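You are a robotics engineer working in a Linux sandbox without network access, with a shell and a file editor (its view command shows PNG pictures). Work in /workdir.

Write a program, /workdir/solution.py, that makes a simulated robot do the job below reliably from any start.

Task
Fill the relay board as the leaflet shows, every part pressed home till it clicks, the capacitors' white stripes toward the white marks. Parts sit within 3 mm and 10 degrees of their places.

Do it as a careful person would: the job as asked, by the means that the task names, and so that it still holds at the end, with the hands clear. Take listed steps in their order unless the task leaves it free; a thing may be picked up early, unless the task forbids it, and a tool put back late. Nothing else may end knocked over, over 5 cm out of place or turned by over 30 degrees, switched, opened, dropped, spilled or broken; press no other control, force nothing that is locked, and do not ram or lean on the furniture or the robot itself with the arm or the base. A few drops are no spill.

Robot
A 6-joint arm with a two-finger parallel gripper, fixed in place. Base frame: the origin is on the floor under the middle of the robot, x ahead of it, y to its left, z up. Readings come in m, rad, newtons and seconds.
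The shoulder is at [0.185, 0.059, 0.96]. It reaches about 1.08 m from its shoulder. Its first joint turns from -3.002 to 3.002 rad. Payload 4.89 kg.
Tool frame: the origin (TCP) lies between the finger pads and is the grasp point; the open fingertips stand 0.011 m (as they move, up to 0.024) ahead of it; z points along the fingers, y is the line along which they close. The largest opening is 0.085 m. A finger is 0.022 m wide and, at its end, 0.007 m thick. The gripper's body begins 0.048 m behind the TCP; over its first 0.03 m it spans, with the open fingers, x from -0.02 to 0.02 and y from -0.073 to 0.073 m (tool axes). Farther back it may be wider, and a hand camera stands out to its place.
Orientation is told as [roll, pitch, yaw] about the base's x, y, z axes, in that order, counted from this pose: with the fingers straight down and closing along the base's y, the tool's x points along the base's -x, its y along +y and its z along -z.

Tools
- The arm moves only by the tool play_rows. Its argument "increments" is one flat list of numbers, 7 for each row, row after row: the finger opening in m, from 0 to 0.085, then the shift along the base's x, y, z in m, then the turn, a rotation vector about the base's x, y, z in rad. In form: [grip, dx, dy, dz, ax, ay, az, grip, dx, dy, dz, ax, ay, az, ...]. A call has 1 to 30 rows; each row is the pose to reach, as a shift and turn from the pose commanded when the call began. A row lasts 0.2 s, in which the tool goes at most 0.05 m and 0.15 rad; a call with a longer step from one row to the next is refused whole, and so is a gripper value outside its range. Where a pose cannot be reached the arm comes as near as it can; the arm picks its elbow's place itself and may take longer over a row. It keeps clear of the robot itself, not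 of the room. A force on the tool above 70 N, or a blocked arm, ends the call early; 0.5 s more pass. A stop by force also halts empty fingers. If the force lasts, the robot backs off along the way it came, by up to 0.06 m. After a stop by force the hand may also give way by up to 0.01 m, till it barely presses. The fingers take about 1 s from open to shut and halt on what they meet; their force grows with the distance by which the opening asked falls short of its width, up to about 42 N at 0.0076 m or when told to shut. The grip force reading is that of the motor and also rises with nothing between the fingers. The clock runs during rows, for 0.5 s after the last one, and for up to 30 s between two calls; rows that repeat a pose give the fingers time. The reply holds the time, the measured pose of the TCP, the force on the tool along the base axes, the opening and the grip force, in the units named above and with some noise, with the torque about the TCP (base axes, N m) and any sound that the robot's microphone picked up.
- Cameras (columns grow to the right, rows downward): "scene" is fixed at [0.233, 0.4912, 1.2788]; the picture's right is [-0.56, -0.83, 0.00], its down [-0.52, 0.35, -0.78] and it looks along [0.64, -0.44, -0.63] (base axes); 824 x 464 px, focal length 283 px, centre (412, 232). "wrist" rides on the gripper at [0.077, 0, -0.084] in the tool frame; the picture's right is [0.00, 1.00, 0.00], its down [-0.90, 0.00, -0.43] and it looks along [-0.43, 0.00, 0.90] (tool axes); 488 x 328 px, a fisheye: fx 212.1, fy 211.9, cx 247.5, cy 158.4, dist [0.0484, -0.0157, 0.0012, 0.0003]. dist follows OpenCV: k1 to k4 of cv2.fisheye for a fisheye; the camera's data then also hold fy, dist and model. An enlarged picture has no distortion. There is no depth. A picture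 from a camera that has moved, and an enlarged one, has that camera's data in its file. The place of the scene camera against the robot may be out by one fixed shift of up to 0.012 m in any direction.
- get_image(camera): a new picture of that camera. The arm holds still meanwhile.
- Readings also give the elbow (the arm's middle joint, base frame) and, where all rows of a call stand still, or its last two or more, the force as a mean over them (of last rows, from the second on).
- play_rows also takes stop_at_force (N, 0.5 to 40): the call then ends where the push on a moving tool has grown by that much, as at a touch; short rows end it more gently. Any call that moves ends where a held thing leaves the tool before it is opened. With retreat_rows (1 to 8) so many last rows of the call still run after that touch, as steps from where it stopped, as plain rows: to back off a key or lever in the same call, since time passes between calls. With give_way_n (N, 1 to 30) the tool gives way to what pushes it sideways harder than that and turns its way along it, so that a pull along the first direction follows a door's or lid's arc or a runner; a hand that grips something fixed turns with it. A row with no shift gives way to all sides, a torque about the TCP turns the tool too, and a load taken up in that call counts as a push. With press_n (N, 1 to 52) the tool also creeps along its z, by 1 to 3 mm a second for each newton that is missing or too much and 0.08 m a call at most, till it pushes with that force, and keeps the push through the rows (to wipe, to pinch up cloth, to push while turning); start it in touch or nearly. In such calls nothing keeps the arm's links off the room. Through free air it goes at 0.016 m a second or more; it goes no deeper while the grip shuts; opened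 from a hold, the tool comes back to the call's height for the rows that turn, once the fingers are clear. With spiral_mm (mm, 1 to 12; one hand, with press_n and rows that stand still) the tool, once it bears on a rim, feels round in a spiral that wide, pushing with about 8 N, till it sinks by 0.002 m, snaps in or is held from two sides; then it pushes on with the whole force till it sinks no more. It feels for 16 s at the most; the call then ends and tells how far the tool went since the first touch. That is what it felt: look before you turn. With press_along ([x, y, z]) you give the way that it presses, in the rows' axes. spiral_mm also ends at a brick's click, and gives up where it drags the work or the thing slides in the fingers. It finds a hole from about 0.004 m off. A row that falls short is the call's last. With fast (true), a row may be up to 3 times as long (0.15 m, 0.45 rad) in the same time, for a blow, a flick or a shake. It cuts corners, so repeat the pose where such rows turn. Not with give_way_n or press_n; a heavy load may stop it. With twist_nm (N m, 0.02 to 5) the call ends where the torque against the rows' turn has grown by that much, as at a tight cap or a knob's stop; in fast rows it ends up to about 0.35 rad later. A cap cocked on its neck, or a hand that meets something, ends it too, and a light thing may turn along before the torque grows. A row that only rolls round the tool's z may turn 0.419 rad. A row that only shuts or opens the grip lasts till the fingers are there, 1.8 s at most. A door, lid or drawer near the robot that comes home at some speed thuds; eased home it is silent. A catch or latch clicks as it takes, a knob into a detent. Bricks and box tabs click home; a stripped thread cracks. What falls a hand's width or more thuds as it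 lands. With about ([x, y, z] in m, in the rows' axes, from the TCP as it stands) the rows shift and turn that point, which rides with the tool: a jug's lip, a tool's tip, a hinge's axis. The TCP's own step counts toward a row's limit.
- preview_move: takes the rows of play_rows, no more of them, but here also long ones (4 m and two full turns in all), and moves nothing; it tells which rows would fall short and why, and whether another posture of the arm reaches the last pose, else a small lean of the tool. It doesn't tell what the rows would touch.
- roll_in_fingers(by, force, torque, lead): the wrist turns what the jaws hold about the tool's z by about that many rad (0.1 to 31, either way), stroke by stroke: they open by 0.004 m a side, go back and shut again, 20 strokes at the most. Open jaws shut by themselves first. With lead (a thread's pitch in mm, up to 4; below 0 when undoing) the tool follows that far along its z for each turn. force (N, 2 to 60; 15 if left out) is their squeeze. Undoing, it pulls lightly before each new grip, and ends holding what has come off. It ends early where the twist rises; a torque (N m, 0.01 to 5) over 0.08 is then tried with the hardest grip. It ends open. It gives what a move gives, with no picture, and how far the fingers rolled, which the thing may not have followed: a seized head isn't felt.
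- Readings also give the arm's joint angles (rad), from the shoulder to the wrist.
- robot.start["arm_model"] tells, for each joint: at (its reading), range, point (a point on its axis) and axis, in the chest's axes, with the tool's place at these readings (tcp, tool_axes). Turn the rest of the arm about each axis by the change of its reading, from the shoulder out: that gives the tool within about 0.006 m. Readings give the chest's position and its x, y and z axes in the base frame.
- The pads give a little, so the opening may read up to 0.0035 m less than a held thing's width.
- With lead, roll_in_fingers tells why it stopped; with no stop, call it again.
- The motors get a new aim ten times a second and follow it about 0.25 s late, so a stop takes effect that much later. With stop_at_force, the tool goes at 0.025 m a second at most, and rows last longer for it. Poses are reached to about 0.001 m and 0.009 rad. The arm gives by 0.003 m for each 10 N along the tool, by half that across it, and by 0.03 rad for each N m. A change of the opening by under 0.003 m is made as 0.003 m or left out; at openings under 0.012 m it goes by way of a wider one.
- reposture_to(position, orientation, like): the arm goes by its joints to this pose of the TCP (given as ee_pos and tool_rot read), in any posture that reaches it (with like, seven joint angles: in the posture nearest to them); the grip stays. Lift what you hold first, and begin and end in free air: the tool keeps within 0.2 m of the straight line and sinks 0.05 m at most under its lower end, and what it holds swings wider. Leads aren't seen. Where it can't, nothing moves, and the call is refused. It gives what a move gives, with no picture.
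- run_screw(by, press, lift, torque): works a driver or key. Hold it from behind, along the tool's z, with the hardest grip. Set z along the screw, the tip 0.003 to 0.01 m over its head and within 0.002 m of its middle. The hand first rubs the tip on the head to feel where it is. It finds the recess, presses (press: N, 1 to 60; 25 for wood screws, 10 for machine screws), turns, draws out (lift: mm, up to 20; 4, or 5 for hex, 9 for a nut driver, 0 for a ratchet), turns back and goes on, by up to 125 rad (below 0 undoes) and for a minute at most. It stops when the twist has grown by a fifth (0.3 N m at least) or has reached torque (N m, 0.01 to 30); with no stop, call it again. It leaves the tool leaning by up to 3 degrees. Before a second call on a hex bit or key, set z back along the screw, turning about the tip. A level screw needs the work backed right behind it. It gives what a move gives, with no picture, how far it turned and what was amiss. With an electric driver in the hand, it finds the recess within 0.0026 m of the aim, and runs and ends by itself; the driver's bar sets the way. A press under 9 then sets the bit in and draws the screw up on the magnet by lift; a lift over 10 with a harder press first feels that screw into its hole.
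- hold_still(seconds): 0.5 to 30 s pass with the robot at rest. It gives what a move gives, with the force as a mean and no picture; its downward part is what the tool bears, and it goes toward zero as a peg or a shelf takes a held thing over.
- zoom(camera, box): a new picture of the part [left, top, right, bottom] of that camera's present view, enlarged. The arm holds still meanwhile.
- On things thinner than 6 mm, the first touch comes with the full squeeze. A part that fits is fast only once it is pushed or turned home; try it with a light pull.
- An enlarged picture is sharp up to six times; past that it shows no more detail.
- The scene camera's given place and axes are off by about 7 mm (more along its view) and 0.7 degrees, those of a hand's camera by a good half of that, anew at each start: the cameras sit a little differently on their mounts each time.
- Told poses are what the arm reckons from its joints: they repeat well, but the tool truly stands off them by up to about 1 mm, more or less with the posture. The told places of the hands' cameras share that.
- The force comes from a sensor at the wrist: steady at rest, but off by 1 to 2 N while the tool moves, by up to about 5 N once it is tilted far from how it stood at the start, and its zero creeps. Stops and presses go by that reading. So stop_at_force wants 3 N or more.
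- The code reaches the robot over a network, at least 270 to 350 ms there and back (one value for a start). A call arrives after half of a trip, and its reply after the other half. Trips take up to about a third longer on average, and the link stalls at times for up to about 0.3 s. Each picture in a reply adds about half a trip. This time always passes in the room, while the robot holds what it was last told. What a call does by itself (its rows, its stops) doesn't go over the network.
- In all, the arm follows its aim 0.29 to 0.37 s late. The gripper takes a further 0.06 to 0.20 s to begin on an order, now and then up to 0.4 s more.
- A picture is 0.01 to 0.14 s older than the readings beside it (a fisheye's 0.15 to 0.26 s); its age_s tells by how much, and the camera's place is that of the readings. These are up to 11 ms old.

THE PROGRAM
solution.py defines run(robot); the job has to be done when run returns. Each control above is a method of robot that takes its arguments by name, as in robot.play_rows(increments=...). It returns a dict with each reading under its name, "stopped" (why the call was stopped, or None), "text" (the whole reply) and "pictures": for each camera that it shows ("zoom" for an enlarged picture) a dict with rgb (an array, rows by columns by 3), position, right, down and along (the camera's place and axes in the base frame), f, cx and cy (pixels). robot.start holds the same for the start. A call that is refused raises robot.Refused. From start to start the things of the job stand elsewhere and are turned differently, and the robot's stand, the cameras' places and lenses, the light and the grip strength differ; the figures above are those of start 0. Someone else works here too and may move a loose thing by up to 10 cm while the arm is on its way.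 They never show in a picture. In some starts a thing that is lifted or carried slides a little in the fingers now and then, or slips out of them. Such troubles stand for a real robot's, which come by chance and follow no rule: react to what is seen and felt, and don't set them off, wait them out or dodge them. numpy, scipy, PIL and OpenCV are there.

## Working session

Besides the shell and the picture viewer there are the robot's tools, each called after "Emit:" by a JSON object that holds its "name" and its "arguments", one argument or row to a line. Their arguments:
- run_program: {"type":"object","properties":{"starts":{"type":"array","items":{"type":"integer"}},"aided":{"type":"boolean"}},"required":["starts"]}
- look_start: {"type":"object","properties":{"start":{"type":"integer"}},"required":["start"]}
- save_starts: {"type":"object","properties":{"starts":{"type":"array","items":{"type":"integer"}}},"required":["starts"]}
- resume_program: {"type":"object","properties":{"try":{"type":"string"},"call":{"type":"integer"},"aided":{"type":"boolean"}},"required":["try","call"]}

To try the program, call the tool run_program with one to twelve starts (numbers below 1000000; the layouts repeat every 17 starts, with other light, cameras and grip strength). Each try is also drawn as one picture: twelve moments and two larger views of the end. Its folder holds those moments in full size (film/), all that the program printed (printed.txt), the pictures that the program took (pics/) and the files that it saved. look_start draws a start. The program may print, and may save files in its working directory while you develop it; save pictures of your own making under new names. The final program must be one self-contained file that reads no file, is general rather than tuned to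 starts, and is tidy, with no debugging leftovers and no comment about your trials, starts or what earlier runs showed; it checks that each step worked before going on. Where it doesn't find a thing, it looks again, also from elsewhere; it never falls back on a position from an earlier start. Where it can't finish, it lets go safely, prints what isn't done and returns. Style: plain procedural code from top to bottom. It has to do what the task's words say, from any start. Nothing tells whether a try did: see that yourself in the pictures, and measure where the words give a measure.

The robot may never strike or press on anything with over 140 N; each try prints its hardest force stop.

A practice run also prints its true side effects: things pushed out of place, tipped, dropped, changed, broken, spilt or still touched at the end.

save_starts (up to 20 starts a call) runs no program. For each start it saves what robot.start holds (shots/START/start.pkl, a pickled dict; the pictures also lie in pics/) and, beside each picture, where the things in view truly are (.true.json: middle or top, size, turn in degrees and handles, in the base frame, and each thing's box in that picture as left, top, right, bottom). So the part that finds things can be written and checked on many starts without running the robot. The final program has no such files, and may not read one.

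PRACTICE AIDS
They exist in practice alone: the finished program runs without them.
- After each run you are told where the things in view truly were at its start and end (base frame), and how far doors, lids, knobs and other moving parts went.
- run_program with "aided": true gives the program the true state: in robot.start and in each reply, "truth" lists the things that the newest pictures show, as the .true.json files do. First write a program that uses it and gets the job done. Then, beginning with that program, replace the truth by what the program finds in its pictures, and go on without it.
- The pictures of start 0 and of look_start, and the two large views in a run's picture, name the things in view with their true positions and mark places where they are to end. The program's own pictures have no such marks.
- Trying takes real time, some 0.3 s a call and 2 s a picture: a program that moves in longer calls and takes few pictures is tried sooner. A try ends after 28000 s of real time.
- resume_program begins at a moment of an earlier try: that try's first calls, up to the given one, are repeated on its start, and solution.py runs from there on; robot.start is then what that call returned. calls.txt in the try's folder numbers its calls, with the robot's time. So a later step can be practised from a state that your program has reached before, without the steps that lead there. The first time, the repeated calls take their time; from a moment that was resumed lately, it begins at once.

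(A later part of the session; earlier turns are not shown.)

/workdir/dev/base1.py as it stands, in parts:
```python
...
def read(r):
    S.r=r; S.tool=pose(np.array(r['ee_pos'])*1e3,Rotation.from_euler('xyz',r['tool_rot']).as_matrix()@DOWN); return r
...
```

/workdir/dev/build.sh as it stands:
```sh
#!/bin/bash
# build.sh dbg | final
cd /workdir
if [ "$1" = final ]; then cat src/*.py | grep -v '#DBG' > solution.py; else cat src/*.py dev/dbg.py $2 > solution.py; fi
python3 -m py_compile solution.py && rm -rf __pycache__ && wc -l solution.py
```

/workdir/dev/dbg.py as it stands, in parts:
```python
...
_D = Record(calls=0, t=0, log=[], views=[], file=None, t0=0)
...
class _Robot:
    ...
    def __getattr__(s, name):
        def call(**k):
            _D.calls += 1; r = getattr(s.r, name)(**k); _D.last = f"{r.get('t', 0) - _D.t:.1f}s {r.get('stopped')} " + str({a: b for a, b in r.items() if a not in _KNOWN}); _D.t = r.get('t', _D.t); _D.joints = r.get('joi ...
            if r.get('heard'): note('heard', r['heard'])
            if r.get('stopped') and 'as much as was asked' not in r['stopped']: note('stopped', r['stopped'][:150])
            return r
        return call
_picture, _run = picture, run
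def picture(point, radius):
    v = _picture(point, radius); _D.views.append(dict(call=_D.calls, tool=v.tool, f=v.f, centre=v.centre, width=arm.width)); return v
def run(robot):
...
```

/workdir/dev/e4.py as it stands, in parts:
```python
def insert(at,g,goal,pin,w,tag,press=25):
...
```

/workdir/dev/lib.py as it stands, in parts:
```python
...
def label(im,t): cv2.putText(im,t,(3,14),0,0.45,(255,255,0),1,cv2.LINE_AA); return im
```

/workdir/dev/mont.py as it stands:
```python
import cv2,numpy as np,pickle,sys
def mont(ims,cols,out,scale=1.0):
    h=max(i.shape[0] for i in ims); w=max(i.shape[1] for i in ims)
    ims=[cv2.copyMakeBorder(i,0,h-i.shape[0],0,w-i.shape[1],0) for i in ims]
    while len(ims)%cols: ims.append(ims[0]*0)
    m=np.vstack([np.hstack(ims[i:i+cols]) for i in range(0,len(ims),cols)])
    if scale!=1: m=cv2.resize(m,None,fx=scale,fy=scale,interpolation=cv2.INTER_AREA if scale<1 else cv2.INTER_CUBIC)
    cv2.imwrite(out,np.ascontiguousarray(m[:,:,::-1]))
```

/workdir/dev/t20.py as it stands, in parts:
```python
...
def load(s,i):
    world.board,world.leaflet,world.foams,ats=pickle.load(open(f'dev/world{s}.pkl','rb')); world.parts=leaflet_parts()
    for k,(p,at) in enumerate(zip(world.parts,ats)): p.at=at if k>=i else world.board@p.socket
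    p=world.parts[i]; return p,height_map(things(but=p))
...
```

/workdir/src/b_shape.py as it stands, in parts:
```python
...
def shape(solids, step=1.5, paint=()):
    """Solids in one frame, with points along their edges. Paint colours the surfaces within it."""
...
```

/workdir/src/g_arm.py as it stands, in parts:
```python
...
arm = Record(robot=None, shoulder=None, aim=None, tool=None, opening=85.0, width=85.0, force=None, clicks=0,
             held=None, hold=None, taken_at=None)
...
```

```bash
cd /workdir; python3 - <<'E'
p='dev/dbg.py'; s=open(p).read()
s=s.replace("_D.joints = r.get('joint angles')","_D.joints = r.get('joint angles'); _D.truth = r.get('truth')")
s=s.replace("width=arm.width)); return v","width=arm.width, truth=_D.truth)); return v")
open(p,'w').write(s)
E
dev/build.sh dbg
```

```text
1641 solution.py
```

Emit:
{"name": "run_program", "arguments": {
  "starts": [0,1,2,3,5,6,9,16],
  "aided": true
}}

```text
start 0: the program ran to its end; ended at 1962 s after 675 calls; force stops 0; side effects: none; picture: runs/014_start0/film.png
truly, at the start (base frame, m): orange relay middle [0.572, 0.374, 0.751], turned 124.0 degrees; blue relay middle [0.76, 0.286, 0.751], turned 132.0 degrees; blue relay middle [0.714, 0.492, 0.751], turned -43.0 degrees; orange relay middle [0.777, 0.162, 0.754], turned 0.0 degrees; cream timer module middle [0.762, -0.366, 0.748], turned -153.0 degrees; yellow fuse middle [0.621, 0.442, 0.744], turned 110.0 degrees; green fuse middle [0.896, 0.286, 0.744], turned 54.0 degrees; red fuse middle [0.502, 0.46, 0.744], turned 15.0 degrees; blue fuse middle [0.798, 0.236, 0.744], turned 46.0 degrees; clear fuse cover middle [0.531, 0.268, 0.758], turned -98.0 degrees; purple capacitor middle [0.659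, -0.402, 0.752], turned -127.0 degrees; purple capacitor middle [0.788, -0.061, 0.752], turned -105.0 degrees; two-way terminal plug middle [0.876, -0.22, 0.747], turned 64.0 degrees; three-way terminal plug middle [0.531, -0.156, 0.747], turned -3.0 degrees; four-way terminal plug middle [0.829, -0.279, 0.747], turned -116.0 degrees; gold heat sink middle [0.797, -0.005, 0.751], turned -4.0 degrees
truly, at the end (base frame, m): orange relay middle [0.718, 0.147, 0.78], turned -90.0 degrees; blue relay middle [0.718, 0.101, 0.779], turned -90.0 degrees; blue relay middle [0.718, 0.054, 0.779], turned -90.0 degrees; orange relay middle [0.718, 0.009, 0.779], turned -90.0 degrees; cream timer module middle [0.714, -0.23, 0.773], turned 85.0 degrees; yellow fuse middle [0.65, 0.141, 0.775], turned -90.0 degrees; green fuse middle [0.91, 0.294, 0.744], turned 40.0 degrees; red fuse middle [0.65, 0.097, 0.774], turned -90.0 degrees; blue fuse middle [0.65, 0.075, 0.775], turned -90.0 degrees; clear fuse cover middle [0.65, 0.108, 0.778], turned 90.0 degrees; purple capacitor middle [0.65, -0.032, 0.781], turned -90.0 degrees; purple capacitor middle [0.491, -0.035, 0.753], turned -121.0 degrees; two-way terminal plug middle [0.792, -0.187, 0.747], turned -30.0 degrees; three-way terminal plug middle [0.584, 0.098, 0.77], turned 90.0 degrees; four-way terminal plug middle [0.792, -0.274, 0.747], turned -150.0 degrees; gold heat sink middle [0.65, -0.087, 0.775], turned -90.0 degrees
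not done: ['green fuse', 'capacitor', 'timer', 'red knob', '2-way plug', '4-way plug']
sim 1961s real 2435s cpu 216s calls 675 mem 303

start 1: the program ran to its end; ended at 1596 s after 576 calls; force stops 0; side effects: none; picture: runs/014_start1/film.png
truly, at the start (base frame, m): orange relay middle [0.781, 0.39, 0.751], turned -90.0 degrees; blue relay middle [0.529, 0.196, 0.753], turned 122.0 degrees; blue relay middle [0.837, 0.281, 0.751], turned -3.0 degrees; orange relay middle [0.747, 0.435, 0.751], turned -45.0 degrees; cream timer module middle [0.831, -0.416, 0.748], turned 21.0 degrees; yellow fuse middle [0.604, 0.492, 0.744], turned -17.0 degrees; green fuse middle [0.495, 0.251, 0.744], turned -154.0 degrees; red fuse middle [0.493, 0.356, 0.744], turned -17.0 degrees; blue fuse middle [0.559, 0.357, 0.744], turned -44.0 degrees; clear fuse cover middle [0.775, 0.267, 0.758], turned 86.0 degrees; purple capacitor middle [0.547, -0.17, 0.752], turned 25.0 degrees; purple capacitor middle [0.563, -0.253, 0.752], turned -112.0 degrees; two-way terminal plug middle [0.768, -0.11, 0.749], turned -88.0 degrees; three-way terminal plug middle [0.549, -0.32, 0.747], turned -38.0 degrees; four-way terminal plug middle [0.827, -0.26, 0.747], turned -22.0 degrees; gold heat sink middle [0.761, -0.267, 0.751], turned 152.0 degrees
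truly, at the end (base frame, m): orange relay middle [0.785, 0.389, 0.751], turned -89.0 degrees; blue relay middle [0.718, 0.055, 0.78], turned -90.0 degrees; blue relay middle [0.718, 0.101, 0.78], turned -90.0 degrees; orange relay middle [0.718, 0.147, 0.78], turned -90.0 degrees; cream timer module middle [0.696, -0.26, 0.773], turned -90.0 degrees; yellow fuse middle [0.65, 0.141, 0.775], turned -90.0 degrees; green fuse middle [0.65, 0.119, 0.774], turned -90.0 degrees; red fuse middle [0.65, 0.097, 0.775], turned -90.0 degrees; blue fuse middle [0.65, 0.075, 0.773], turned -90.0 degrees; clear fuse cover middle [0.65, 0.108, 0.778], turned -90.0 degrees; purple capacitor middle [0.65, 0.018, 0.78], turned -90.0 degrees; purple capacitor middle [0.65, -0.032, 0.78], turned -90.0 degrees; two-way terminal plug middle [0.584, 0.148, 0.77], turned 90.0 degrees; three-way terminal plug middle [0.584, 0.098, 0.77], turned 90.0 degrees; four-way terminal plug middle [0.584, 0.038, 0.771], turned 90.0 degrees; gold heat sink middle [0.65, -0.087, 0.775], turned -90.0 degrees
not done: ['orange relay', 'timer']
sim 1596s real 2072s cpu 139s calls 576 mem 303

start 2: the program ran to its end; ended at 2090 s after 752 calls; force stops 0; side effects: none; picture: runs/014_start2/film.png
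truly, at the start (base frame, m): orange relay middle [0.724, 0.381, 0.751], turned 119.0 degrees; blue relay middle [0.945, 0.251, 0.751], turned 147.0 degrees; blue relay middle [0.876, 0.339, 0.751], turned 14.0 degrees; orange relay middle [0.77, 0.35, 0.751], turned -79.0 degrees; cream timer module middle [0.807, -0.502, 0.754], turned 9.0 degrees; yellow fuse middle [0.884, 0.262, 0.744], turned 104.0 degrees; green fuse middle [0.635, 0.193, 0.744], turned 85.0 degrees; red fuse middle [0.759, 0.101, 0.745], turned 90.0 degrees; blue fuse middle [0.676, 0.089, 0.749], turned 90.0 degrees; clear fuse cover middle [0.878, 0.154, 0.758], turned -76.0 degrees; purple capacitor middle [0.692, -0.261, 0.753], turned -78.0 degrees; purple capacitor middle [0.747, -0.269, 0.752], turned 77.0 degrees; two-way terminal plug middle [0.811, -0.233, 0.749], turned 176.0 degrees; three-way terminal plug middle [0.895, -0.141, 0.747], turned -158.0 degrees; four-way terminal plug middle [0.64, -0.285, 0.747], turned 158.0 degrees; gold heat sink middle [0.859, -0.28, 0.751], turned -180.0 degrees
truly, at the end (base frame, m): orange relay middle [0.818, 0.047, 0.78], turned -90.0 degrees; blue relay middle [0.818, 0.001, 0.78], turned -90.0 degrees; blue relay middle [0.818, -0.045, 0.779], turned -90.0 degrees; orange relay middle [0.818, -0.091, 0.78], turned -90.0 degrees; cream timer module middle [0.818, -0.168, 0.78], turned -90.0 degrees; yellow fuse middle [0.75, 0.041, 0.774], turned -90.0 degrees; green fuse middle [0.75, 0.019, 0.775], turned -90.0 degrees; red fuse middle [0.75, -0.003, 0.775], turned -90.0 degrees; blue fuse middle [0.75, -0.025, 0.775], turned -90.0 degrees; clear fuse cover middle [0.75, 0.008, 0.778], turned 90.0 degrees; purple capacitor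 middle [0.75, -0.132, 0.78], turned -90.0 degrees; purple capacitor middle [0.589, -0.21, 0.752], turned -30.0 degrees; two-way terminal plug middle [0.684, 0.048, 0.77], turned 90.0 degrees; three-way terminal plug middle [0.684, -0.002, 0.771], turned 90.0 degrees; four-way terminal plug middle [0.684, -0.062, 0.771], turned 90.0 degrees; gold heat sink middle [0.838, -0.281, 0.751], turned 8.0 degrees
not done: ['heat sink', 'capacitor']
sim 2090s real 2744s cpu 197s calls 752 mem 304

start 3: the program ran to its end; ended at 1809 s after 638 calls; force stops 0; side effects: none; picture: runs/014_start3/film.png
truly, at the start (base frame, m): orange relay middle [0.472, 0.105, 0.753], turned 163.0 degrees; blue relay middle [0.663, 0.156, 0.751], turned 176.0 degrees; blue relay middle [0.524, 0.265, 0.751], turned 119.0 degrees; orange relay middle [0.548, 0.148, 0.754], turned 90.0 degrees; cream timer module middle [0.448, -0.251, 0.748], turned 77.0 degrees; yellow fuse middle [0.849, 0.232, 0.744], turned -25.0 degrees; green fuse middle [0.739, 0.126, 0.744], turned -157.0 degrees; red fuse middle [0.765, 0.251, 0.744], turned 23.0 degrees; blue fuse middle [0.445, 0.231, 0.744], turned 12.0 degrees; clear fuse cover middle [0.887, 0.322, 0.758], turned -5.0 degrees; purple capacitor middle [0.765, 0.035, 0.753], turned 179.0 degrees; purple capacitor middle [0.497, -0.441, 0.752], turned -89.0 degrees; two-way terminal plug middle [0.718, -0.413, 0.747], turned 110.0 degrees; three-way terminal plug middle [0.574, -0.429, 0.747], turned 98.0 degrees; four-way terminal plug middle [0.57, -0.185, 0.751], turned 35.0 degrees; gold heat sink middle [0.611, -0.513, 0.751], turned 1.0 degrees
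truly, at the end (base frame, m): orange relay middle [0.668, -0.041, 0.779], turned -90.0 degrees; blue relay middle [0.668, 0.005, 0.78], turned -90.0 degrees; blue relay middle [0.668, 0.051, 0.779], turned -90.0 degrees; orange relay middle [0.668, 0.097, 0.78], turned -90.0 degrees; cream timer module middle [0.646, -0.309, 0.773], turned -90.0 degrees; yellow fuse middle [0.6, 0.091, 0.774], turned -90.0 degrees; green fuse middle [0.6, 0.069, 0.776], turned -90.0 degrees; red fuse middle [0.6, 0.047, 0.775], turned -90.0 degrees; blue fuse middle [0.6, 0.025, 0.776], turned -90.0 degrees; clear fuse cover middle [0.6, 0.058, 0.778], turned -90.0 degrees; purple capacitor middle [0.6, -0.082, 0.78], turned -90.0 degrees; purple capacitor middle [0.475, -0.382, 0.752], turned -178.0 degrees; two-way terminal plug middle [0.534, 0.098, 0.771], turned 90.0 degrees; three-way terminal plug middle [0.534, 0.048, 0.77], turned 90.0 degrees; four-way terminal plug middle [0.534, -0.012, 0.771], turned 90.0 degrees; gold heat sink middle [0.633, -0.512, 0.751], turned -77.0 degrees
not done: ['heat sink', 'capacitor', 'timer']
sim 1809s real 2349s cpu 164s calls 638 mem 302

start 5: the program ran to its end; ended at 1701 s after 553 calls; force stops 0; side effects: none; picture: runs/014_start5/film.png
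truly, at the start (base frame, m): orange relay middle [0.847, 0.445, 0.751], turned 167.0 degrees; blue relay middle [0.761, 0.486, 0.751], turned -169.0 degrees; blue relay middle [0.68, 0.282, 0.751], turned -92.0 degrees; orange relay middle [0.915, 0.434, 0.751], turned -65.0 degrees; cream timer module middle [0.962, -0.358, 0.748], turned -100.0 degrees; yellow fuse middle [1.035, 0.348, 0.744], turned 43.0 degrees; green fuse middle [0.874, 0.106, 0.746], turned -2.0 degrees; red fuse middle [0.644, 0.343, 0.744], turned 160.0 degrees; blue fuse middle [0.592, 0.417, 0.744], turned 4.0 degrees; clear fuse cover middle [0.88, 0.305, 0.758], turned -123.0 degrees; purple capacitor middle [0.897, -0.021, 0.752], turned 46.0 degrees; purple capacitor middle [0.887, -0.275, 0.752], turned 96.0 degrees; two-way terminal plug middle [0.629, -0.306, 0.747], turned -176.0 degrees; three-way terminal plug middle [0.699, -0.338, 0.747], turned -85.0 degrees; four-way terminal plug middle [0.836, -0.086, 0.749], turned 180.0 degrees; gold heat sink middle [0.909, -0.173, 0.751], turned 5.0 degrees
truly, at the end (base frame, m): orange relay middle [0.818, 0.197, 0.779], turned -90.0 degrees; blue relay middle [0.818, 0.104, 0.78], turned -90.0 degrees; blue relay middle [0.818, 0.151, 0.779], turned -90.0 degrees; orange relay middle [0.915, 0.434, 0.751], turned -65.0 degrees; cream timer module middle [0.81, -0.236, 0.773], turned 86.0 degrees; yellow fuse middle [1.035, 0.348, 0.744], turned 43.0 degrees; green fuse middle [0.75, 0.169, 0.776], turned 90.0 degrees; red fuse middle [0.75, 0.147, 0.773], turned -90.0 degrees; blue fuse middle [0.75, 0.125, 0.775], turned -90.0 degrees; clear fuse cover middle [0.75, 0.158, 0.778], turned 90.0 degrees; purple capacitor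 middle [0.75, 0.067, 0.78], turned -90.0 degrees; purple capacitor middle [0.889, -0.274, 0.752], turned 5.0 degrees; two-way terminal plug middle [0.684, 0.198, 0.77], turned 90.0 degrees; three-way terminal plug middle [0.684, 0.148, 0.771], turned 91.0 degrees; four-way terminal plug middle [0.684, 0.088, 0.77], turned 90.0 degrees; gold heat sink middle [0.75, -0.037, 0.775], turned -90.0 degrees
not done: ['orange relay', 'yellow fuse', 'capacitor', 'timer']
sim 1701s real 2183s cpu 233s calls 553 mem 304

start 6: the simulator could not run this start; take another

start 9: the program ran to its end; ended at 1996 s after 716 calls; force stops 0; side effects: none; picture: runs/014_start9/film.png
truly, at the start (base frame, m): orange relay middle [0.715, 0.254, 0.751], turned 165.0 degrees; blue relay middle [0.629, 0.456, 0.751], turned 85.0 degrees; blue relay middle [0.823, 0.37, 0.751], turned -25.0 degrees; orange relay middle [0.847, 0.095, 0.751], turned -171.0 degrees; cream timer module middle [0.887, -0.343, 0.748], turned 30.0 degrees; yellow fuse middle [0.553, 0.414, 0.744], turned 104.0 degrees; green fuse middle [0.589, 0.236, 0.749], turned 180.0 degrees; red fuse middle [0.577, 0.49, 0.744], turned -111.0 degrees; blue fuse middle [0.835, 0.259, 0.744], turned -84.0 degrees; clear fuse cover middle [0.921, 0.452, 0.758], turned 156.0 degrees; purple capacitor middle [0.874, 0.024, 0.752], turned 168.0 degrees; purple capacitor middle [0.59, -0.154, 0.752], turned 3.0 degrees; two-way terminal plug middle [0.713, -0.08, 0.751], turned 88.0 degrees; three-way terminal plug middle [0.608, -0.282, 0.747], turned -10.0 degrees; four-way terminal plug middle [0.637, -0.367, 0.747], turned -46.0 degrees; gold heat sink middle [0.891, -0.202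, 0.751], turned -159.0 degrees
truly, at the end (base frame, m): orange relay middle [0.768, 0.058, 0.779], turned -90.0 degrees; blue relay middle [0.768, 0.15, 0.779], turned -90.0 degrees; blue relay middle [0.768, 0.105, 0.78], turned -90.0 degrees; orange relay middle [0.768, 0.197, 0.78], turned -90.0 degrees; cream timer module middle [0.749, -0.19, 0.773], turned 93.0 degrees; yellow fuse middle [0.7, 0.191, 0.775], turned 90.0 degrees; green fuse middle [0.596, 0.245, 0.747], turned 90.0 degrees; red fuse middle [0.7, 0.147, 0.774], turned -90.0 degrees; blue fuse middle [0.7, 0.125, 0.775], turned -90.0 degrees; clear fuse cover middle [0.7, 0.158, 0.778], turned 90.0 degrees; purple capacitor middle [0.7, 0.018, 0.78], turned -90.0 degrees; purple capacitor middle [0.591, -0.151, 0.752], turned 93.0 degrees; two-way terminal plug middle [0.709, -0.083, 0.75], turned 92.0 degrees; three-way terminal plug middle [0.634, 0.148, 0.771], turned 90.0 degrees; four-way terminal plug middle [0.634, 0.088, 0.771], turned 89.0 degrees; gold heat sink middle [0.879, -0.204, 0.751], turned 12.0 degrees
not done: ['green fuse', 'heat sink', 'capacitor', 'timer', '2-way plug']
sim 1996s real 2605s cpu 208s calls 716 mem 304

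start 16: the program ran to its end; ended at 1751 s after 606 calls; force stops 0; side effects: none; picture: runs/014_start16/film.png
truly, at the start (base frame, m): orange relay middle [0.852, 0.248, 0.751], turned -155.0 degrees; blue relay middle [0.798, 0.013, 0.751], turned -3.0 degrees; blue relay middle [0.795, 0.289, 0.751], turned 126.0 degrees; orange relay middle [0.787, 0.127, 0.751], turned -31.0 degrees; cream timer module middle [0.68, -0.505, 0.748], turned -156.0 degrees; yellow fuse middle [0.483, 0.344, 0.744], turned 69.0 degrees; green fuse middle [0.675, 0.103, 0.747], turned 90.0 degrees; red fuse middle [0.553, 0.175, 0.744], turned -54.0 degrees; blue fuse middle [0.534, -0.133, 0.748], turned -180.0 degrees; clear fuse cover middle [0.711, 0.388, 0.758], turned -4.0 degrees; purple capacitor middle [0.569, -0.516, 0.752], turned 151.0 degrees; purple capacitor middle [0.661, -0.454, 0.752], turned -22.0 degrees; two-way terminal plug middle [0.543, -0.445, 0.747], turned 119.0 degrees; three-way terminal plug middle [0.807, -0.098, 0.747], turned 160.0 degrees; four-way terminal plug middle [0.806, -0.231, 0.747], turned -61.0 degrees; gold heat sink middle [0.531, -0.368, 0.751], turned 13.0 degrees
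truly, at the end (base frame, m): orange relay middle [0.718, -0.091, 0.78], turned -90.0 degrees; blue relay middle [0.718, 0.0, 0.779], turned -90.0 degrees; blue relay middle [0.796, 0.289, 0.751], turned 127.0 degrees; orange relay middle [0.718, 0.047, 0.78], turned -90.0 degrees; cream timer module middle [0.718, -0.168, 0.78], turned -90.0 degrees; yellow fuse middle [0.65, 0.041, 0.774], turned -90.0 degrees; green fuse middle [0.65, 0.019, 0.773], turned -90.0 degrees; red fuse middle [0.65, -0.003, 0.773], turned -90.0 degrees; blue fuse middle [0.65, -0.025, 0.773], turned -90.0 degrees; clear fuse cover middle [0.682, 0.219, 0.776], turned -44.0 degrees; purple capacitor middle [0.65, -0.082, 0.78], turned -90.0 degrees; purple capacitor middle [0.65, -0.132, 0.78], turned -90.0 degrees; two-way terminal plug middle [0.584, 0.048, 0.771], turned -90.0 degrees; three-way terminal plug middle [0.584, -0.002, 0.77], turned 90.0 degrees; four-way terminal plug middle [0.585, -0.062, 0.771], turned 90.0 degrees; gold heat sink middle [0.65, -0.187, 0.775], turned 90.0 degrees
not done: ['blue relay', 'fuse cover']
sim 1751s real 2198s cpu 165s calls 606 mem 303
```

```bash
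cd /workdir
for s in 0 1 2 3 5 9 16; do echo "== $s"; grep "TROUBLE" runs/014_start$s/log.txt | sed 's/TROUBLE //' | cut -c1-75; done
```

```text
== 0
53 blue relay it is no longer where it was
57 blue relay it isn't where it was
170 green fuse the fingers didn't close on it
182 green fuse the fingers didn't close on it
195 green fuse the fingers didn't close on it
331 capacitor as it sits in the fingers there is no room to set it in
348 capacitor as it sits in the fingers there is no room to set it in
366 capacitor as it sits in the fingers there is no room to set it in
383 capacitor as it sits in the fingers there is no room to set it in
404 capacitor as it sits in the fingers there is no room to set it in
478 timer it didn't go in
519 timer it doesn't sit in the fingers as it should
532 timer it isn't where it was
537 red knob there is no free way
541 red knob there is no free way
545 red knob there is no free way
555 white knob it slipped out of the fingers
596 2-way plug a finger came down on something
604 2-way plug a finger came down on something
612 2-way plug a finger came down on something
657 4-way plug a finger came down on something
665 4-way plug a finger came down on something
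673 4-way plug a finger came down on something
== 1
139 orange relay it didn't go in
191 orange relay it didn't go in
243 orange relay it didn't go in
417 timer it doesn't sit in the fingers as it should
438 timer it doesn't sit in the fingers as it should
451 timer it isn't where it was
522 2-way plug it didn't go in
== 2
148 yellow fuse as it sits in the fingers there is no room to set it in
243 blue fuse as it sits in the fingers there is no room to set it in
262 blue fuse as it sits in the fingers there is no room to set it in
339 heat sink as it sits in the fingers there is no room to set it in
370 heat sink as it sits in the fingers there is no room to set it in
400 heat sink as it sits in the fingers there is no room to set it in
459 capacitor it didn't go in
504 capacitor it didn't go in
551 capacitor it didn't go in
579 timer there is no free way
641 red knob as it sits in the fingers there is no room to set it in
== 3
282 heat sink it didn't go in
331 heat sink it didn't go in
381 heat sink as it sits in the fingers there is no room to set it in
392 capacitor it is no longer where it was
397 capacitor it isn't where it was
420 capacitor as it sits in the fingers there is no room to set it in
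486 timer it doesn't sit in the fingers as it should
513 timer it doesn't sit in the fingers as it should
521 timer it isn't where it was
== 5
101 orange relay there is no free way
106 orange relay there is no free way
112 orange relay there is no free way
118 yellow fuse there is no room for a grip
124 yellow fuse there is no room for a grip
130 yellow fuse there is no room for a grip
233 heat sink it doesn't sit in the fingers as it should
292 capacitor as it sits in the fingers there is no room to set it in
317 capacitor as it sits in the fingers there is no room to set it in
342 capacitor as it sits in the fingers there is no room to set it in
377 timer it doesn't sit in the fingers as it should
386 timer it isn't where it was
412 timer it is nowhere to be seen
515 4-way plug as it sits in the fingers there is no room to set it in
532 4-way plug as it sits in the fingers there is no room to set it in
== 9
153 green fuse it isn't where it was
170 green fuse the fingers didn't close on it
181 green fuse the fingers didn't close on it
230 fuse cover it is no longer where it was
234 fuse cover it isn't where it was
301 heat sink it didn't go in
351 heat sink it didn't go in
398 heat sink it didn't go in
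417 capacitor as it sits in the fingers there is no room to set it in
436 capacitor as it sits in the fingers there is no room to set it in
485 capacitor it didn't go in
579 timer it doesn't sit in the fingers as it should
592 timer there is no room for a grip
597 timer it isn't where it was
635 2-way plug it isn't where it was
659 2-way plug it isn't where it was
678 2-way plug it isn't where it was
== 16
107 blue relay as it sits in the fingers there is no room to set it in
125 blue relay as it sits in the fingers there is no room to set it in
143 blue relay as it sits in the fingers there is no room to set it in
262 fuse cover it slipped out of the fingers
293 fuse cover it isn't where it was
319 fuse cover it is nowhere to be seen
363 heat sink it didn't go in
381 heat sink it slipped out of the fingers
515 2-way plug it slipped out of the fingers
```

```bash
cd /workdir; for s in 0 1 2 3 5 6 9 16; do ls -l --time-style=full-iso runs/014_start$s 2>/dev/null | awk -v s=$s 'NR>1{printf "%s %s:%s  ", s, $9, substr($7,1,8)} END{print ""}'; done; ls runs/014_start1/pics | wc -l; ls -l --time-style=full-iso runs/014_start1/pics | sed -n '2p;$p'; du -sh runs/014_start1; cat runs/014_start1/calls.txt | sed -n '100,125p' | cut -c1-150
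```

```text
0 calls.txt:00:00:00  0 film:14:12:28  0 film.png:00:00:00  0 log.pkl:14:11:09  0 log.txt:14:11:04  0 pics:14:10:57  0 printed.txt:14:11:09  0 solution.py:13:30:31  
1 calls.txt:00:00:00  1 film:14:06:43  1 film.png:00:00:00  1 log.pkl:14:05:32  1 log.txt:14:05:26  1 pics:14:05:21  1 printed.txt:14:05:32  1 solution.py:13:30:57  
2 calls.txt:00:00:00  2 film:14:17:28  2 film.png:00:00:00  2 log.pkl:14:16:17  2 log.txt:14:16:11  2 pics:14:16:05  2 printed.txt:14:16:17  2 solution.py:13:30:31  
3 calls.txt:00:00:00  3 film:14:11:29  3 film.png:00:00:00  3 log.pkl:14:10:12  3 log.txt:14:10:01  3 pics:14:09:57  3 printed.txt:14:10:12  3 solution.py:13:30:59  
5 calls.txt:00:00:00  5 film:14:08:12  5 film.png:00:00:00  5 log.pkl:14:06:57  5 log.txt:14:06:50  5 pics:14:06:44  5 printed.txt:14:06:57  5 solution.py:13:30:31  
6 log.pkl:15:58:08  6 log.txt:15:58:07  6 pics:13:52:34  6 printed.txt:15:58:08  6 solution.py:13:30:58  
9 calls.txt:00:00:00  9 film:14:15:50  9 film.png:00:00:00  9 log.pkl:14:14:28  9 log.txt:14:14:21  9 pics:14:14:15  9 printed.txt:14:14:28  9 solution.py:13:30:58  
16 calls.txt:00:00:00  16 film:14:08:27  16 film.png:00:00:00  16 log.pkl:14:07:12  16 log.txt:14:07:01  16 pics:14:06:55  16 printed.txt:14:07:12  16 solution.py:13:30:31  
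366
-rw-r--r-- 1 agent agent    196 1970-01-01 00:00:00.000000000 +0000 000_scene.json
-rw-r--r-- 1 agent agent 346855 1970-01-01 00:00:00.000000000 +0000 628_zoom.png
64M	runs/014_start1
100 317.5 s play_rows
101 317.9 s zoom
102 322.3 s play_rows
103 324.3 s play_rows
104 330.5 s play_rows
105 335.5 s play_rows
106 335.9 s zoom
107 336.5 s zoom
108 340.8 s play_rows
109 343.4 s play_rows
110 345.8 s play_rows
111 347.6 s play_rows
112 347.9 s zoom
113 348.5 s zoom
114 352.5 s play_rows
115 355.0 s play_rows
116 357.4 s play_rows
117 359.2 s play_rows
118 359.6 s zoom
119 360.1 s zoom
120 363.4 s play_rows
121 365.4 s play_rows
122 367.2 s play_rows
123 367.6 s zoom
124 368.2 s zoom
125 372.2 s play_rows
```

```bash
cd /workdir; cat runs/014_start6/printed.txt; tail -12 runs/014_start6/log.txt | cut -c1-200; ls -l --time-style=full-iso runs/014_start6/pics | tail -3; grep TROUBLE runs/014_start6/log.txt
```

```text
Traceback (most recent call last):
  File "solution.py", line 1637, in run
    try: _run(_Robot(robot))
         ~~~~^^^^^^^^^^^^^^^
  File "solution.py", line 1606, in run
    travel(waiting_pose(), clear_heights())
    ~~~~~~^^^^^^^^^^^^^^^^^^^^^^^^^^^^^^^^^
  File "solution.py", line 955, in travel
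    raise Trouble("there is no free way")
<run_path>.Trouble: there is no free way

sim 1076s real 8827s cpu 7518s calls 364 mem 304
364 TROUBLE 3-way plug it isn't where it was
364 searched near 3-way plug False
364 searched all 3-way plug False
364 TROUBLE 3-way plug it is nowhere to be seen
364 searched all 3-way plug False
364 TROUBLE 3-way plug it is nowhere to be seen
364 TROUBLE 4-way plug it isn't where it was
364 searched near 4-way plug False
364 searched all 4-way plug False
364 TROUBLE 4-way plug it is nowhere to be seen
364 searched all 4-way plug False
364 TROUBLE 4-way plug it is nowhere to be seen
-rw-r--r-- 1 agent agent 312968 1970-01-01 00:00:00.000000000 +0000 407_zoom.png
-rw-r--r-- 1 agent agent    203 1970-01-01 00:00:00.000000000 +0000 408_zoom.json
-rw-r--r-- 1 agent agent 324295 1970-01-01 00:00:00.000000000 +0000 408_zoom.png
127 TROUBLE orange relay it slipped out of the fingers
164 TROUBLE yellow fuse the fingers didn't close on it
174 TROUBLE yellow fuse the fingers didn't close on it
184 TROUBLE yellow fuse the fingers didn't close on it
195 TROUBLE green fuse the fingers didn't close on it
206 TROUBLE green fuse the fingers didn't close on it
217 TROUBLE green fuse the fingers didn't close on it
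274 TROUBLE fuse cover a finger came down on something
284 TROUBLE fuse cover a finger came down on something
294 TROUBLE fuse cover a finger came down on something
361 TROUBLE capacitor the arm fell short
364 TROUBLE capacitor it isn't where it was
364 TROUBLE capacitor it is nowhere to be seen
364 TROUBLE capacitor it isn't where it was
364 TROUBLE capacitor it is nowhere to be seen
364 TROUBLE capacitor it is nowhere to be seen
364 TROUBLE timer it isn't where it was
364 TROUBLE timer it is nowhere to be seen
364 TROUBLE timer it is nowhere to be seen
364 TROUBLE red knob it isn't where it was
364 TROUBLE red knob it is nowhere to be seen
364 TROUBLE red knob it is nowhere to be seen
364 TROUBLE white knob it isn't where it was
364 TROUBLE white knob it is nowhere to be seen
364 TROUBLE white knob it is nowhere to be seen
364 TROUBLE 2-way plug it isn't where it was
364 TROUBLE 2-way plug it is nowhere to be seen
364 TROUBLE 2-way plug it is nowhere to be seen
364 TROUBLE 3-way plug it isn't where it was
364 TROUBLE 3-way plug it is nowhere to be seen
364 TROUBLE 3-way plug it is nowhere to be seen
364 TROUBLE 4-way plug it isn't where it was
364 TROUBLE 4-way plug it is nowhere to be seen
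364 TROUBLE 4-way plug it is nowhere to be seen
```

```bash
cd /workdir; python3 - <<'E'
p='dev/dbg.py'; s=open(p).read()
s=s.replace("    try: _run(_Robot(robot))\n    except Exception:","    import signal, threading, os\n    def _watch():\n        while _tm.process_time() - c0 < _D.cpu and _tm.time() - _D.t0 < _D.real: _tm.sleep(2)\n        _D.stop = True\n    _D.stop = False\n    try: _run(_Robot(robot))\n    except Exception:")
s=s.replace("    import signal, threading, os\n    def _watch():\n        while _tm.process_time() - c0 < _D.cpu and _tm.time() - _D.t0 < _D.real: _tm.sleep(2)\n        _D.stop = True\n    _D.stop = False\n","")
s=s.replace("_picture, _run = picture, run","""_D.cpu, _D.real, _has_room = 330, 2400, has_room
def has_room(*a, **k):
    if _tm.process_time() > _D.cpu or _tm.time() - _D.t0 > _D.real: raise RuntimeError('watchdog')
    return _has_room(*a, **k)
_picture, _run = picture, run""")
open(p,'w').write(s)
E
ls runs/014_start16/film; cat runs/014_start16/pics/001*.json | head -c 600
```

```text
00_0s.png
01_47s.png
02_126s.png
03_192s.png
04_275s.png
05_396s.png
06_623s.png
07_860s.png
08_1124s.png
09_1318s.png
10_1547s.png
11_1751s.pngcat: 'runs/014_start16/pics/001*.json': No such file or directory
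```

View /workdir/runs/014_start16/film.png

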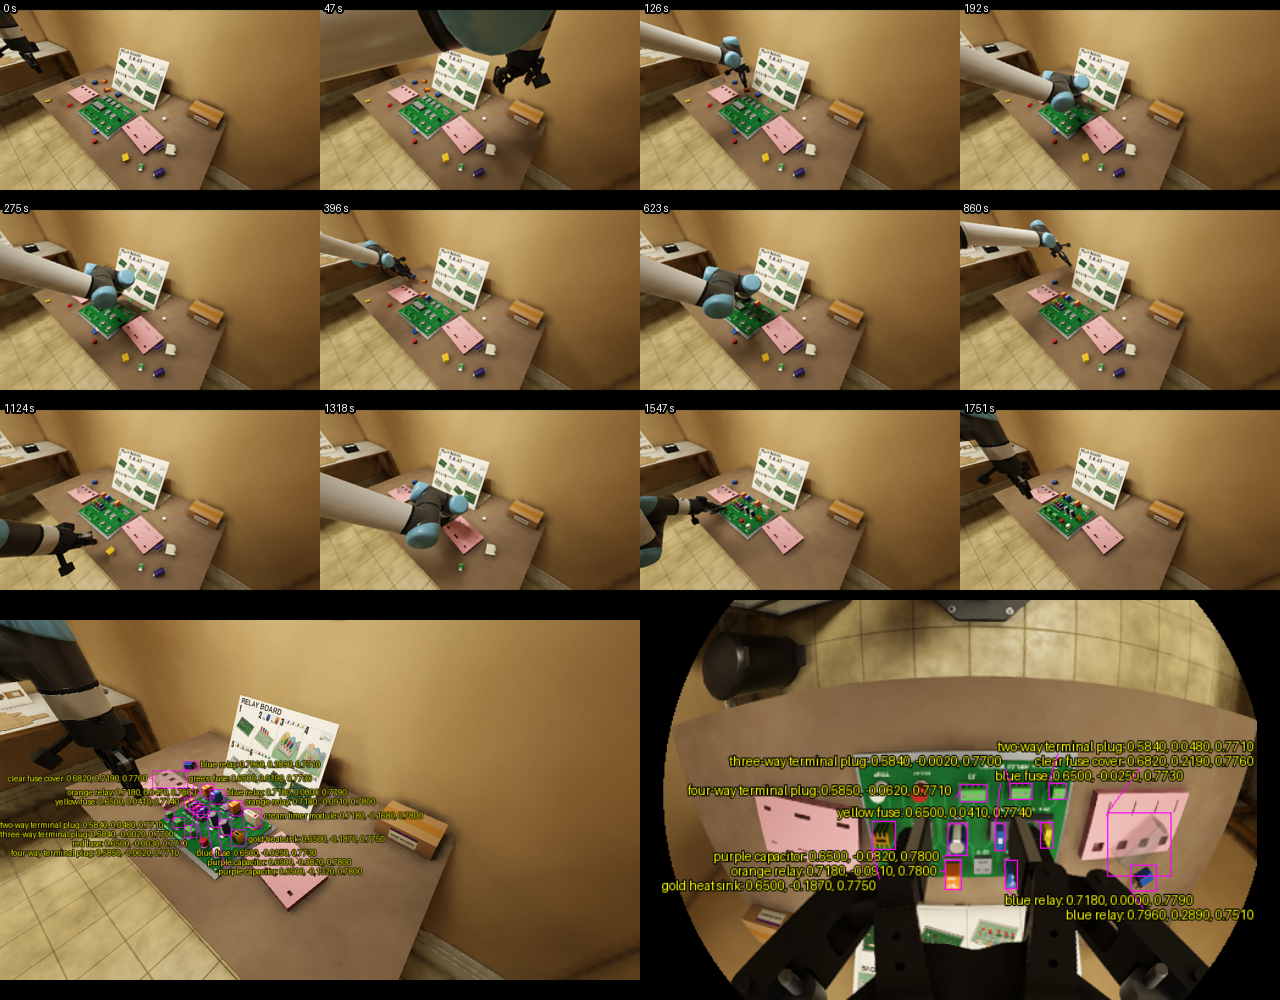

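```bash
cd /workdir; export OMP_NUM_THREADS=1 OPENBLAS_NUM_THREADS=1; ls runs/002_start0/pics runs/003_start0/pics | tr '\n' ' ' | cut -c1-1500; ls v | tr '\n' ' '; cat start0/pics/000_scene.true.json 2>/dev/null | head -c 800; ls shots/0/pics; python3 - <<'E'
import pickle
L=pickle.load(open('/workdir/runs/014_start16/log.pkl','rb'))
t=L['views'][-1]['truth']; print(type(t)); print(str(t)[:1500])
E
```

```text
runs/002_start0/pics: 000_scene.json 000_scene.png 000_wrist.json 000_wrist.png 001_zoom.json 001_zoom.png 002_zoom.json 002_zoom.png 003_zoom.json 003_zoom.png 004_zoom.json 004_zoom.png 005_zoom.json 005_zoom.png 006_zoom.json 006_zoom.png 007_zoom.json 007_zoom.png 008_zoom.json 008_zoom.png 009_zoom.json 009_zoom.png 010_zoom.json 010_zoom.png 011_zoom.json 011_zoom.png 012_zoom.json 012_zoom.png 014_zoom.json 014_zoom.png 015_zoom.json 015_zoom.png  runs/003_start0/pics: 000_scene.json 000_scene.png 000_wrist.json 000_wrist.png 004_zoom.json 004_zoom.png 
a.png b.png c.png o1.txt o2.txt p1.txt p2.txt top.txt 000_scene.json
000_scene.png
000_scene.true.json
000_wrist.json
000_wrist.png
000_wrist.true.json
<class 'list'>
[{'name': 'orange relay', 'centre': [0.718, -0.091, 0.78], 'size': [0.022, 0.028, 0.043], 'yaw': -90.0, 'tilt': 1, 'foot_top_z': [0.759, 0.802]}, {'name': 'blue relay', 'centre': [0.718, 0.0, 0.779], 'size': [0.022, 0.028, 0.043], 'yaw': -90.0, 'tilt': 1, 'foot_top_z': [0.757, 0.8]}, {'name': 'blue relay', 'centre': [0.796, 0.289, 0.751], 'size': [0.022, 0.028, 0.043], 'yaw': 127.0, 'tilt': 90, 'foot_top_z': [0.74, 0.762]}, {'name': 'orange relay', 'centre': [0.718, 0.047, 0.78], 'size': [0.022, 0.028, 0.043], 'yaw': -90.0, 'tilt': 1, 'foot_top_z': [0.758, 0.801]}, {'name': 'cream timer module', 'centre': [0.718, -0.168, 0.78], 'size': [0.05,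 0.016, 0.046], 'yaw': -90.0, 'tilt': 1, 'foot_top_z': [0.757, 0.803]}, {'name': 'yellow fuse', 'centre': [0.65, 0.041, 0.774], 'size': [0.009, 0.029, 0.033], 'yaw': -90.0, 'tilt': 1, 'foot_top_z': [0.757, 0.79]}, {'name': 'green fuse', 'centre': [0.65, 0.019, 0.773], 'size': [0.009, 0.029, 0.033], 'yaw': -90.0, 'tilt': 0, 'foot_top_z': [0.757, 0.79]}, {'name': 'red fuse', 'centre': [0.65, -0.003, 0.773], 'size': [0.009, 0.029, 0.033], 'yaw': -90.0, 'tilt': 0, 'foot_top_z': [0.757, 0.79]}, {'name': 'blue fuse', 'centre': [0.65, -0.025, 0.773], 'size': [0.009, 0.029, 0.033], 'yaw': -90.0, 'tilt': 0, 'foot_top_z': [0.757, 0.79]}, {'name': 'clear fuse cover', 'centre': [0.682, 0.219, 0.776], 'size': [0.095, 0.041, 0.037], 'yaw': -44.0, 'tilt': 0, 'foot_top_z': [0.758, 0.795]}, {'name': 'purple capacitor', 'centre': [0.65, -0.082, 0.78], 'siz
```

```bash
cd /workdir; export OMP_NUM_THREADS=1 OPENBLAS_NUM_THREADS=1; python3 - <<'E'
import sys; sys.path.insert(0,'dev')
from lib import *
ims=[]
for f in sorted(glob.glob('runs/002_start0/pics/*_zoom.png')):
    im=cv2.imread(f)[...,::-1]; ims.append(label(cv2.resize(im,(260,int(260*im.shape[0]/im.shape[1]))).copy(),f[-12:-9]+str(im.shape[:2])))
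mont(ims,5,'v/a.png')
E
```

```text
(no output)
```

View /workdir/v/a.png

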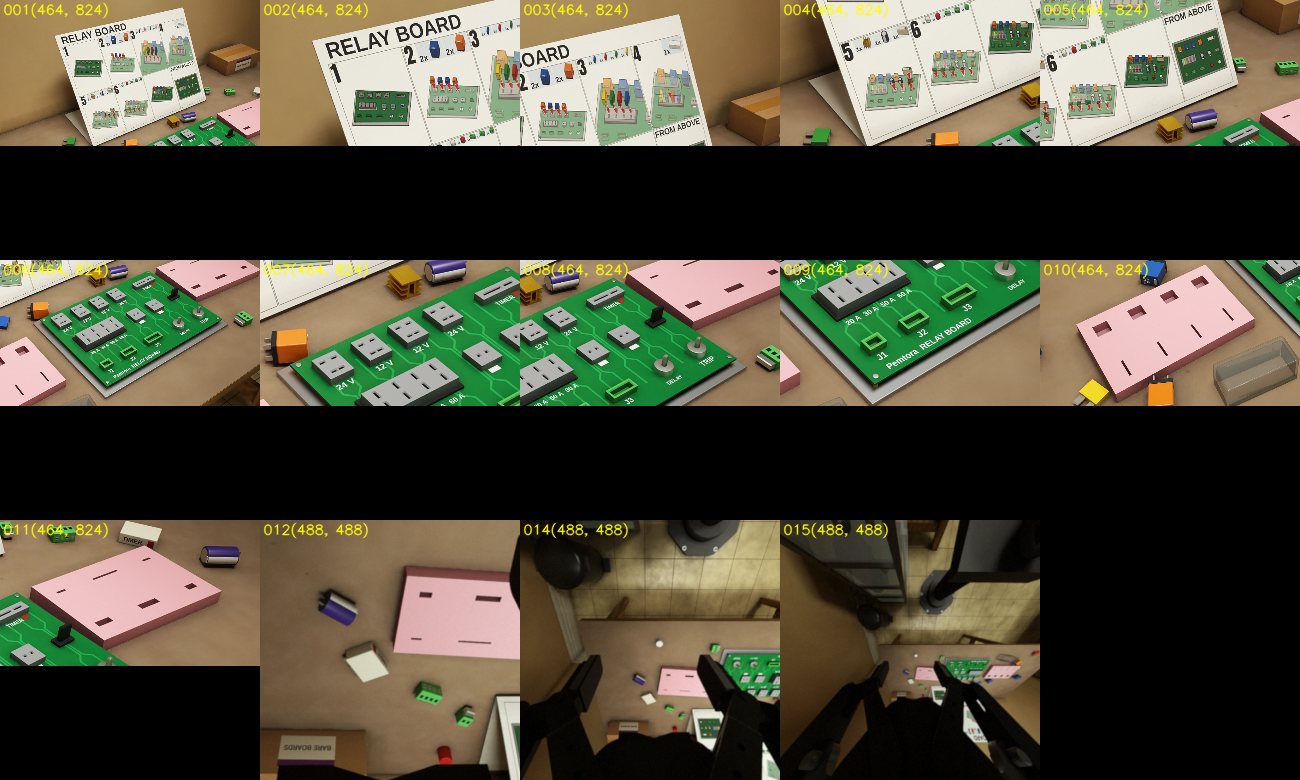

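```bash
cd /workdir; export OMP_NUM_THREADS=1 OPENBLAS_NUM_THREADS=1; python3 - <<'E'
import sys; sys.path.insert(0,'dev')
from lib import *
for r in ('004','005'):
    L=pickle.load(open(f'runs/{r}_start0/log.pkl','rb')); print(r,[p['tag'] for p in L])
print(glob.glob('runs/003_start0/*'), glob.glob('pics/*')[:10])
E
```

```text
004 ['grip', 'grip', 'grip', 'grip', 'grip', 'grip', 'full', 'board', 'full', 'board', 'full', 'board', 'full', 'board', 'full', 'board']
005 ['board', 'board', 'board', 'board', 'board', 'board', 'board', 'board', 'board', 'board', 'board', 'board', 'board', 'board', 'board', 'board', 'relay', 'relay', 'relay', 'relay', 'relay', 'fuse', 'fuse', 'fuse', 'fuse', 'fuse', 'cover', 'cover', 'cover', 'cover', 'cover', 'foamL', 'foamL', 'foamL', 'plug3', 'plug3', 'plug3', 'plug3', 'plug3', 'foamR', 'foamR', 'foamR', 'cap', 'cap', 'cap', 'cap', 'cap', 'timer', 'timer', 'timer', 'timer', 'timer', 'plug4', 'plug4', 'plug4', 'knob', 'knob', 'knob', 'knob', 'knob', 'sink', 'sink', 'sink', 'sink']
['runs/003_start0/film', 'runs/003_start0/calls.txt', 'runs/003_start0/solution.py', 'runs/003_start0/printed.txt', 'runs/003_start0/pics', 'runs/003_start0/film.png'] []
```

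View /workdir/runs/003_start0/pics/004_zoom.png

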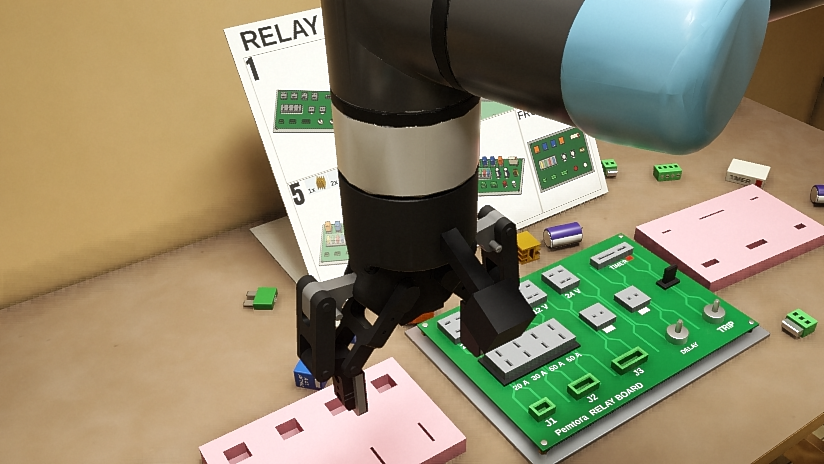

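```bash
cd /workdir; export OMP_NUM_THREADS=1 OPENBLAS_NUM_THREADS=1; python3 - <<'E'
import sys; sys.path.insert(0,'dev')
from lib import *
im=cv2.imread('runs/002_start0/pics/005_zoom.png'); 
a=cv2.resize(im[140:300,240:440],None,fx=4,fy=4,interpolation=cv2.INTER_CUBIC); b=cv2.resize(im[70:230,420:620],None,fx=4,fy=4,interpolation=cv2.INTER_CUBIC)
cv2.imwrite('v/b.png',np.hstack([a,b]))
E
```

```text
(no output)
```

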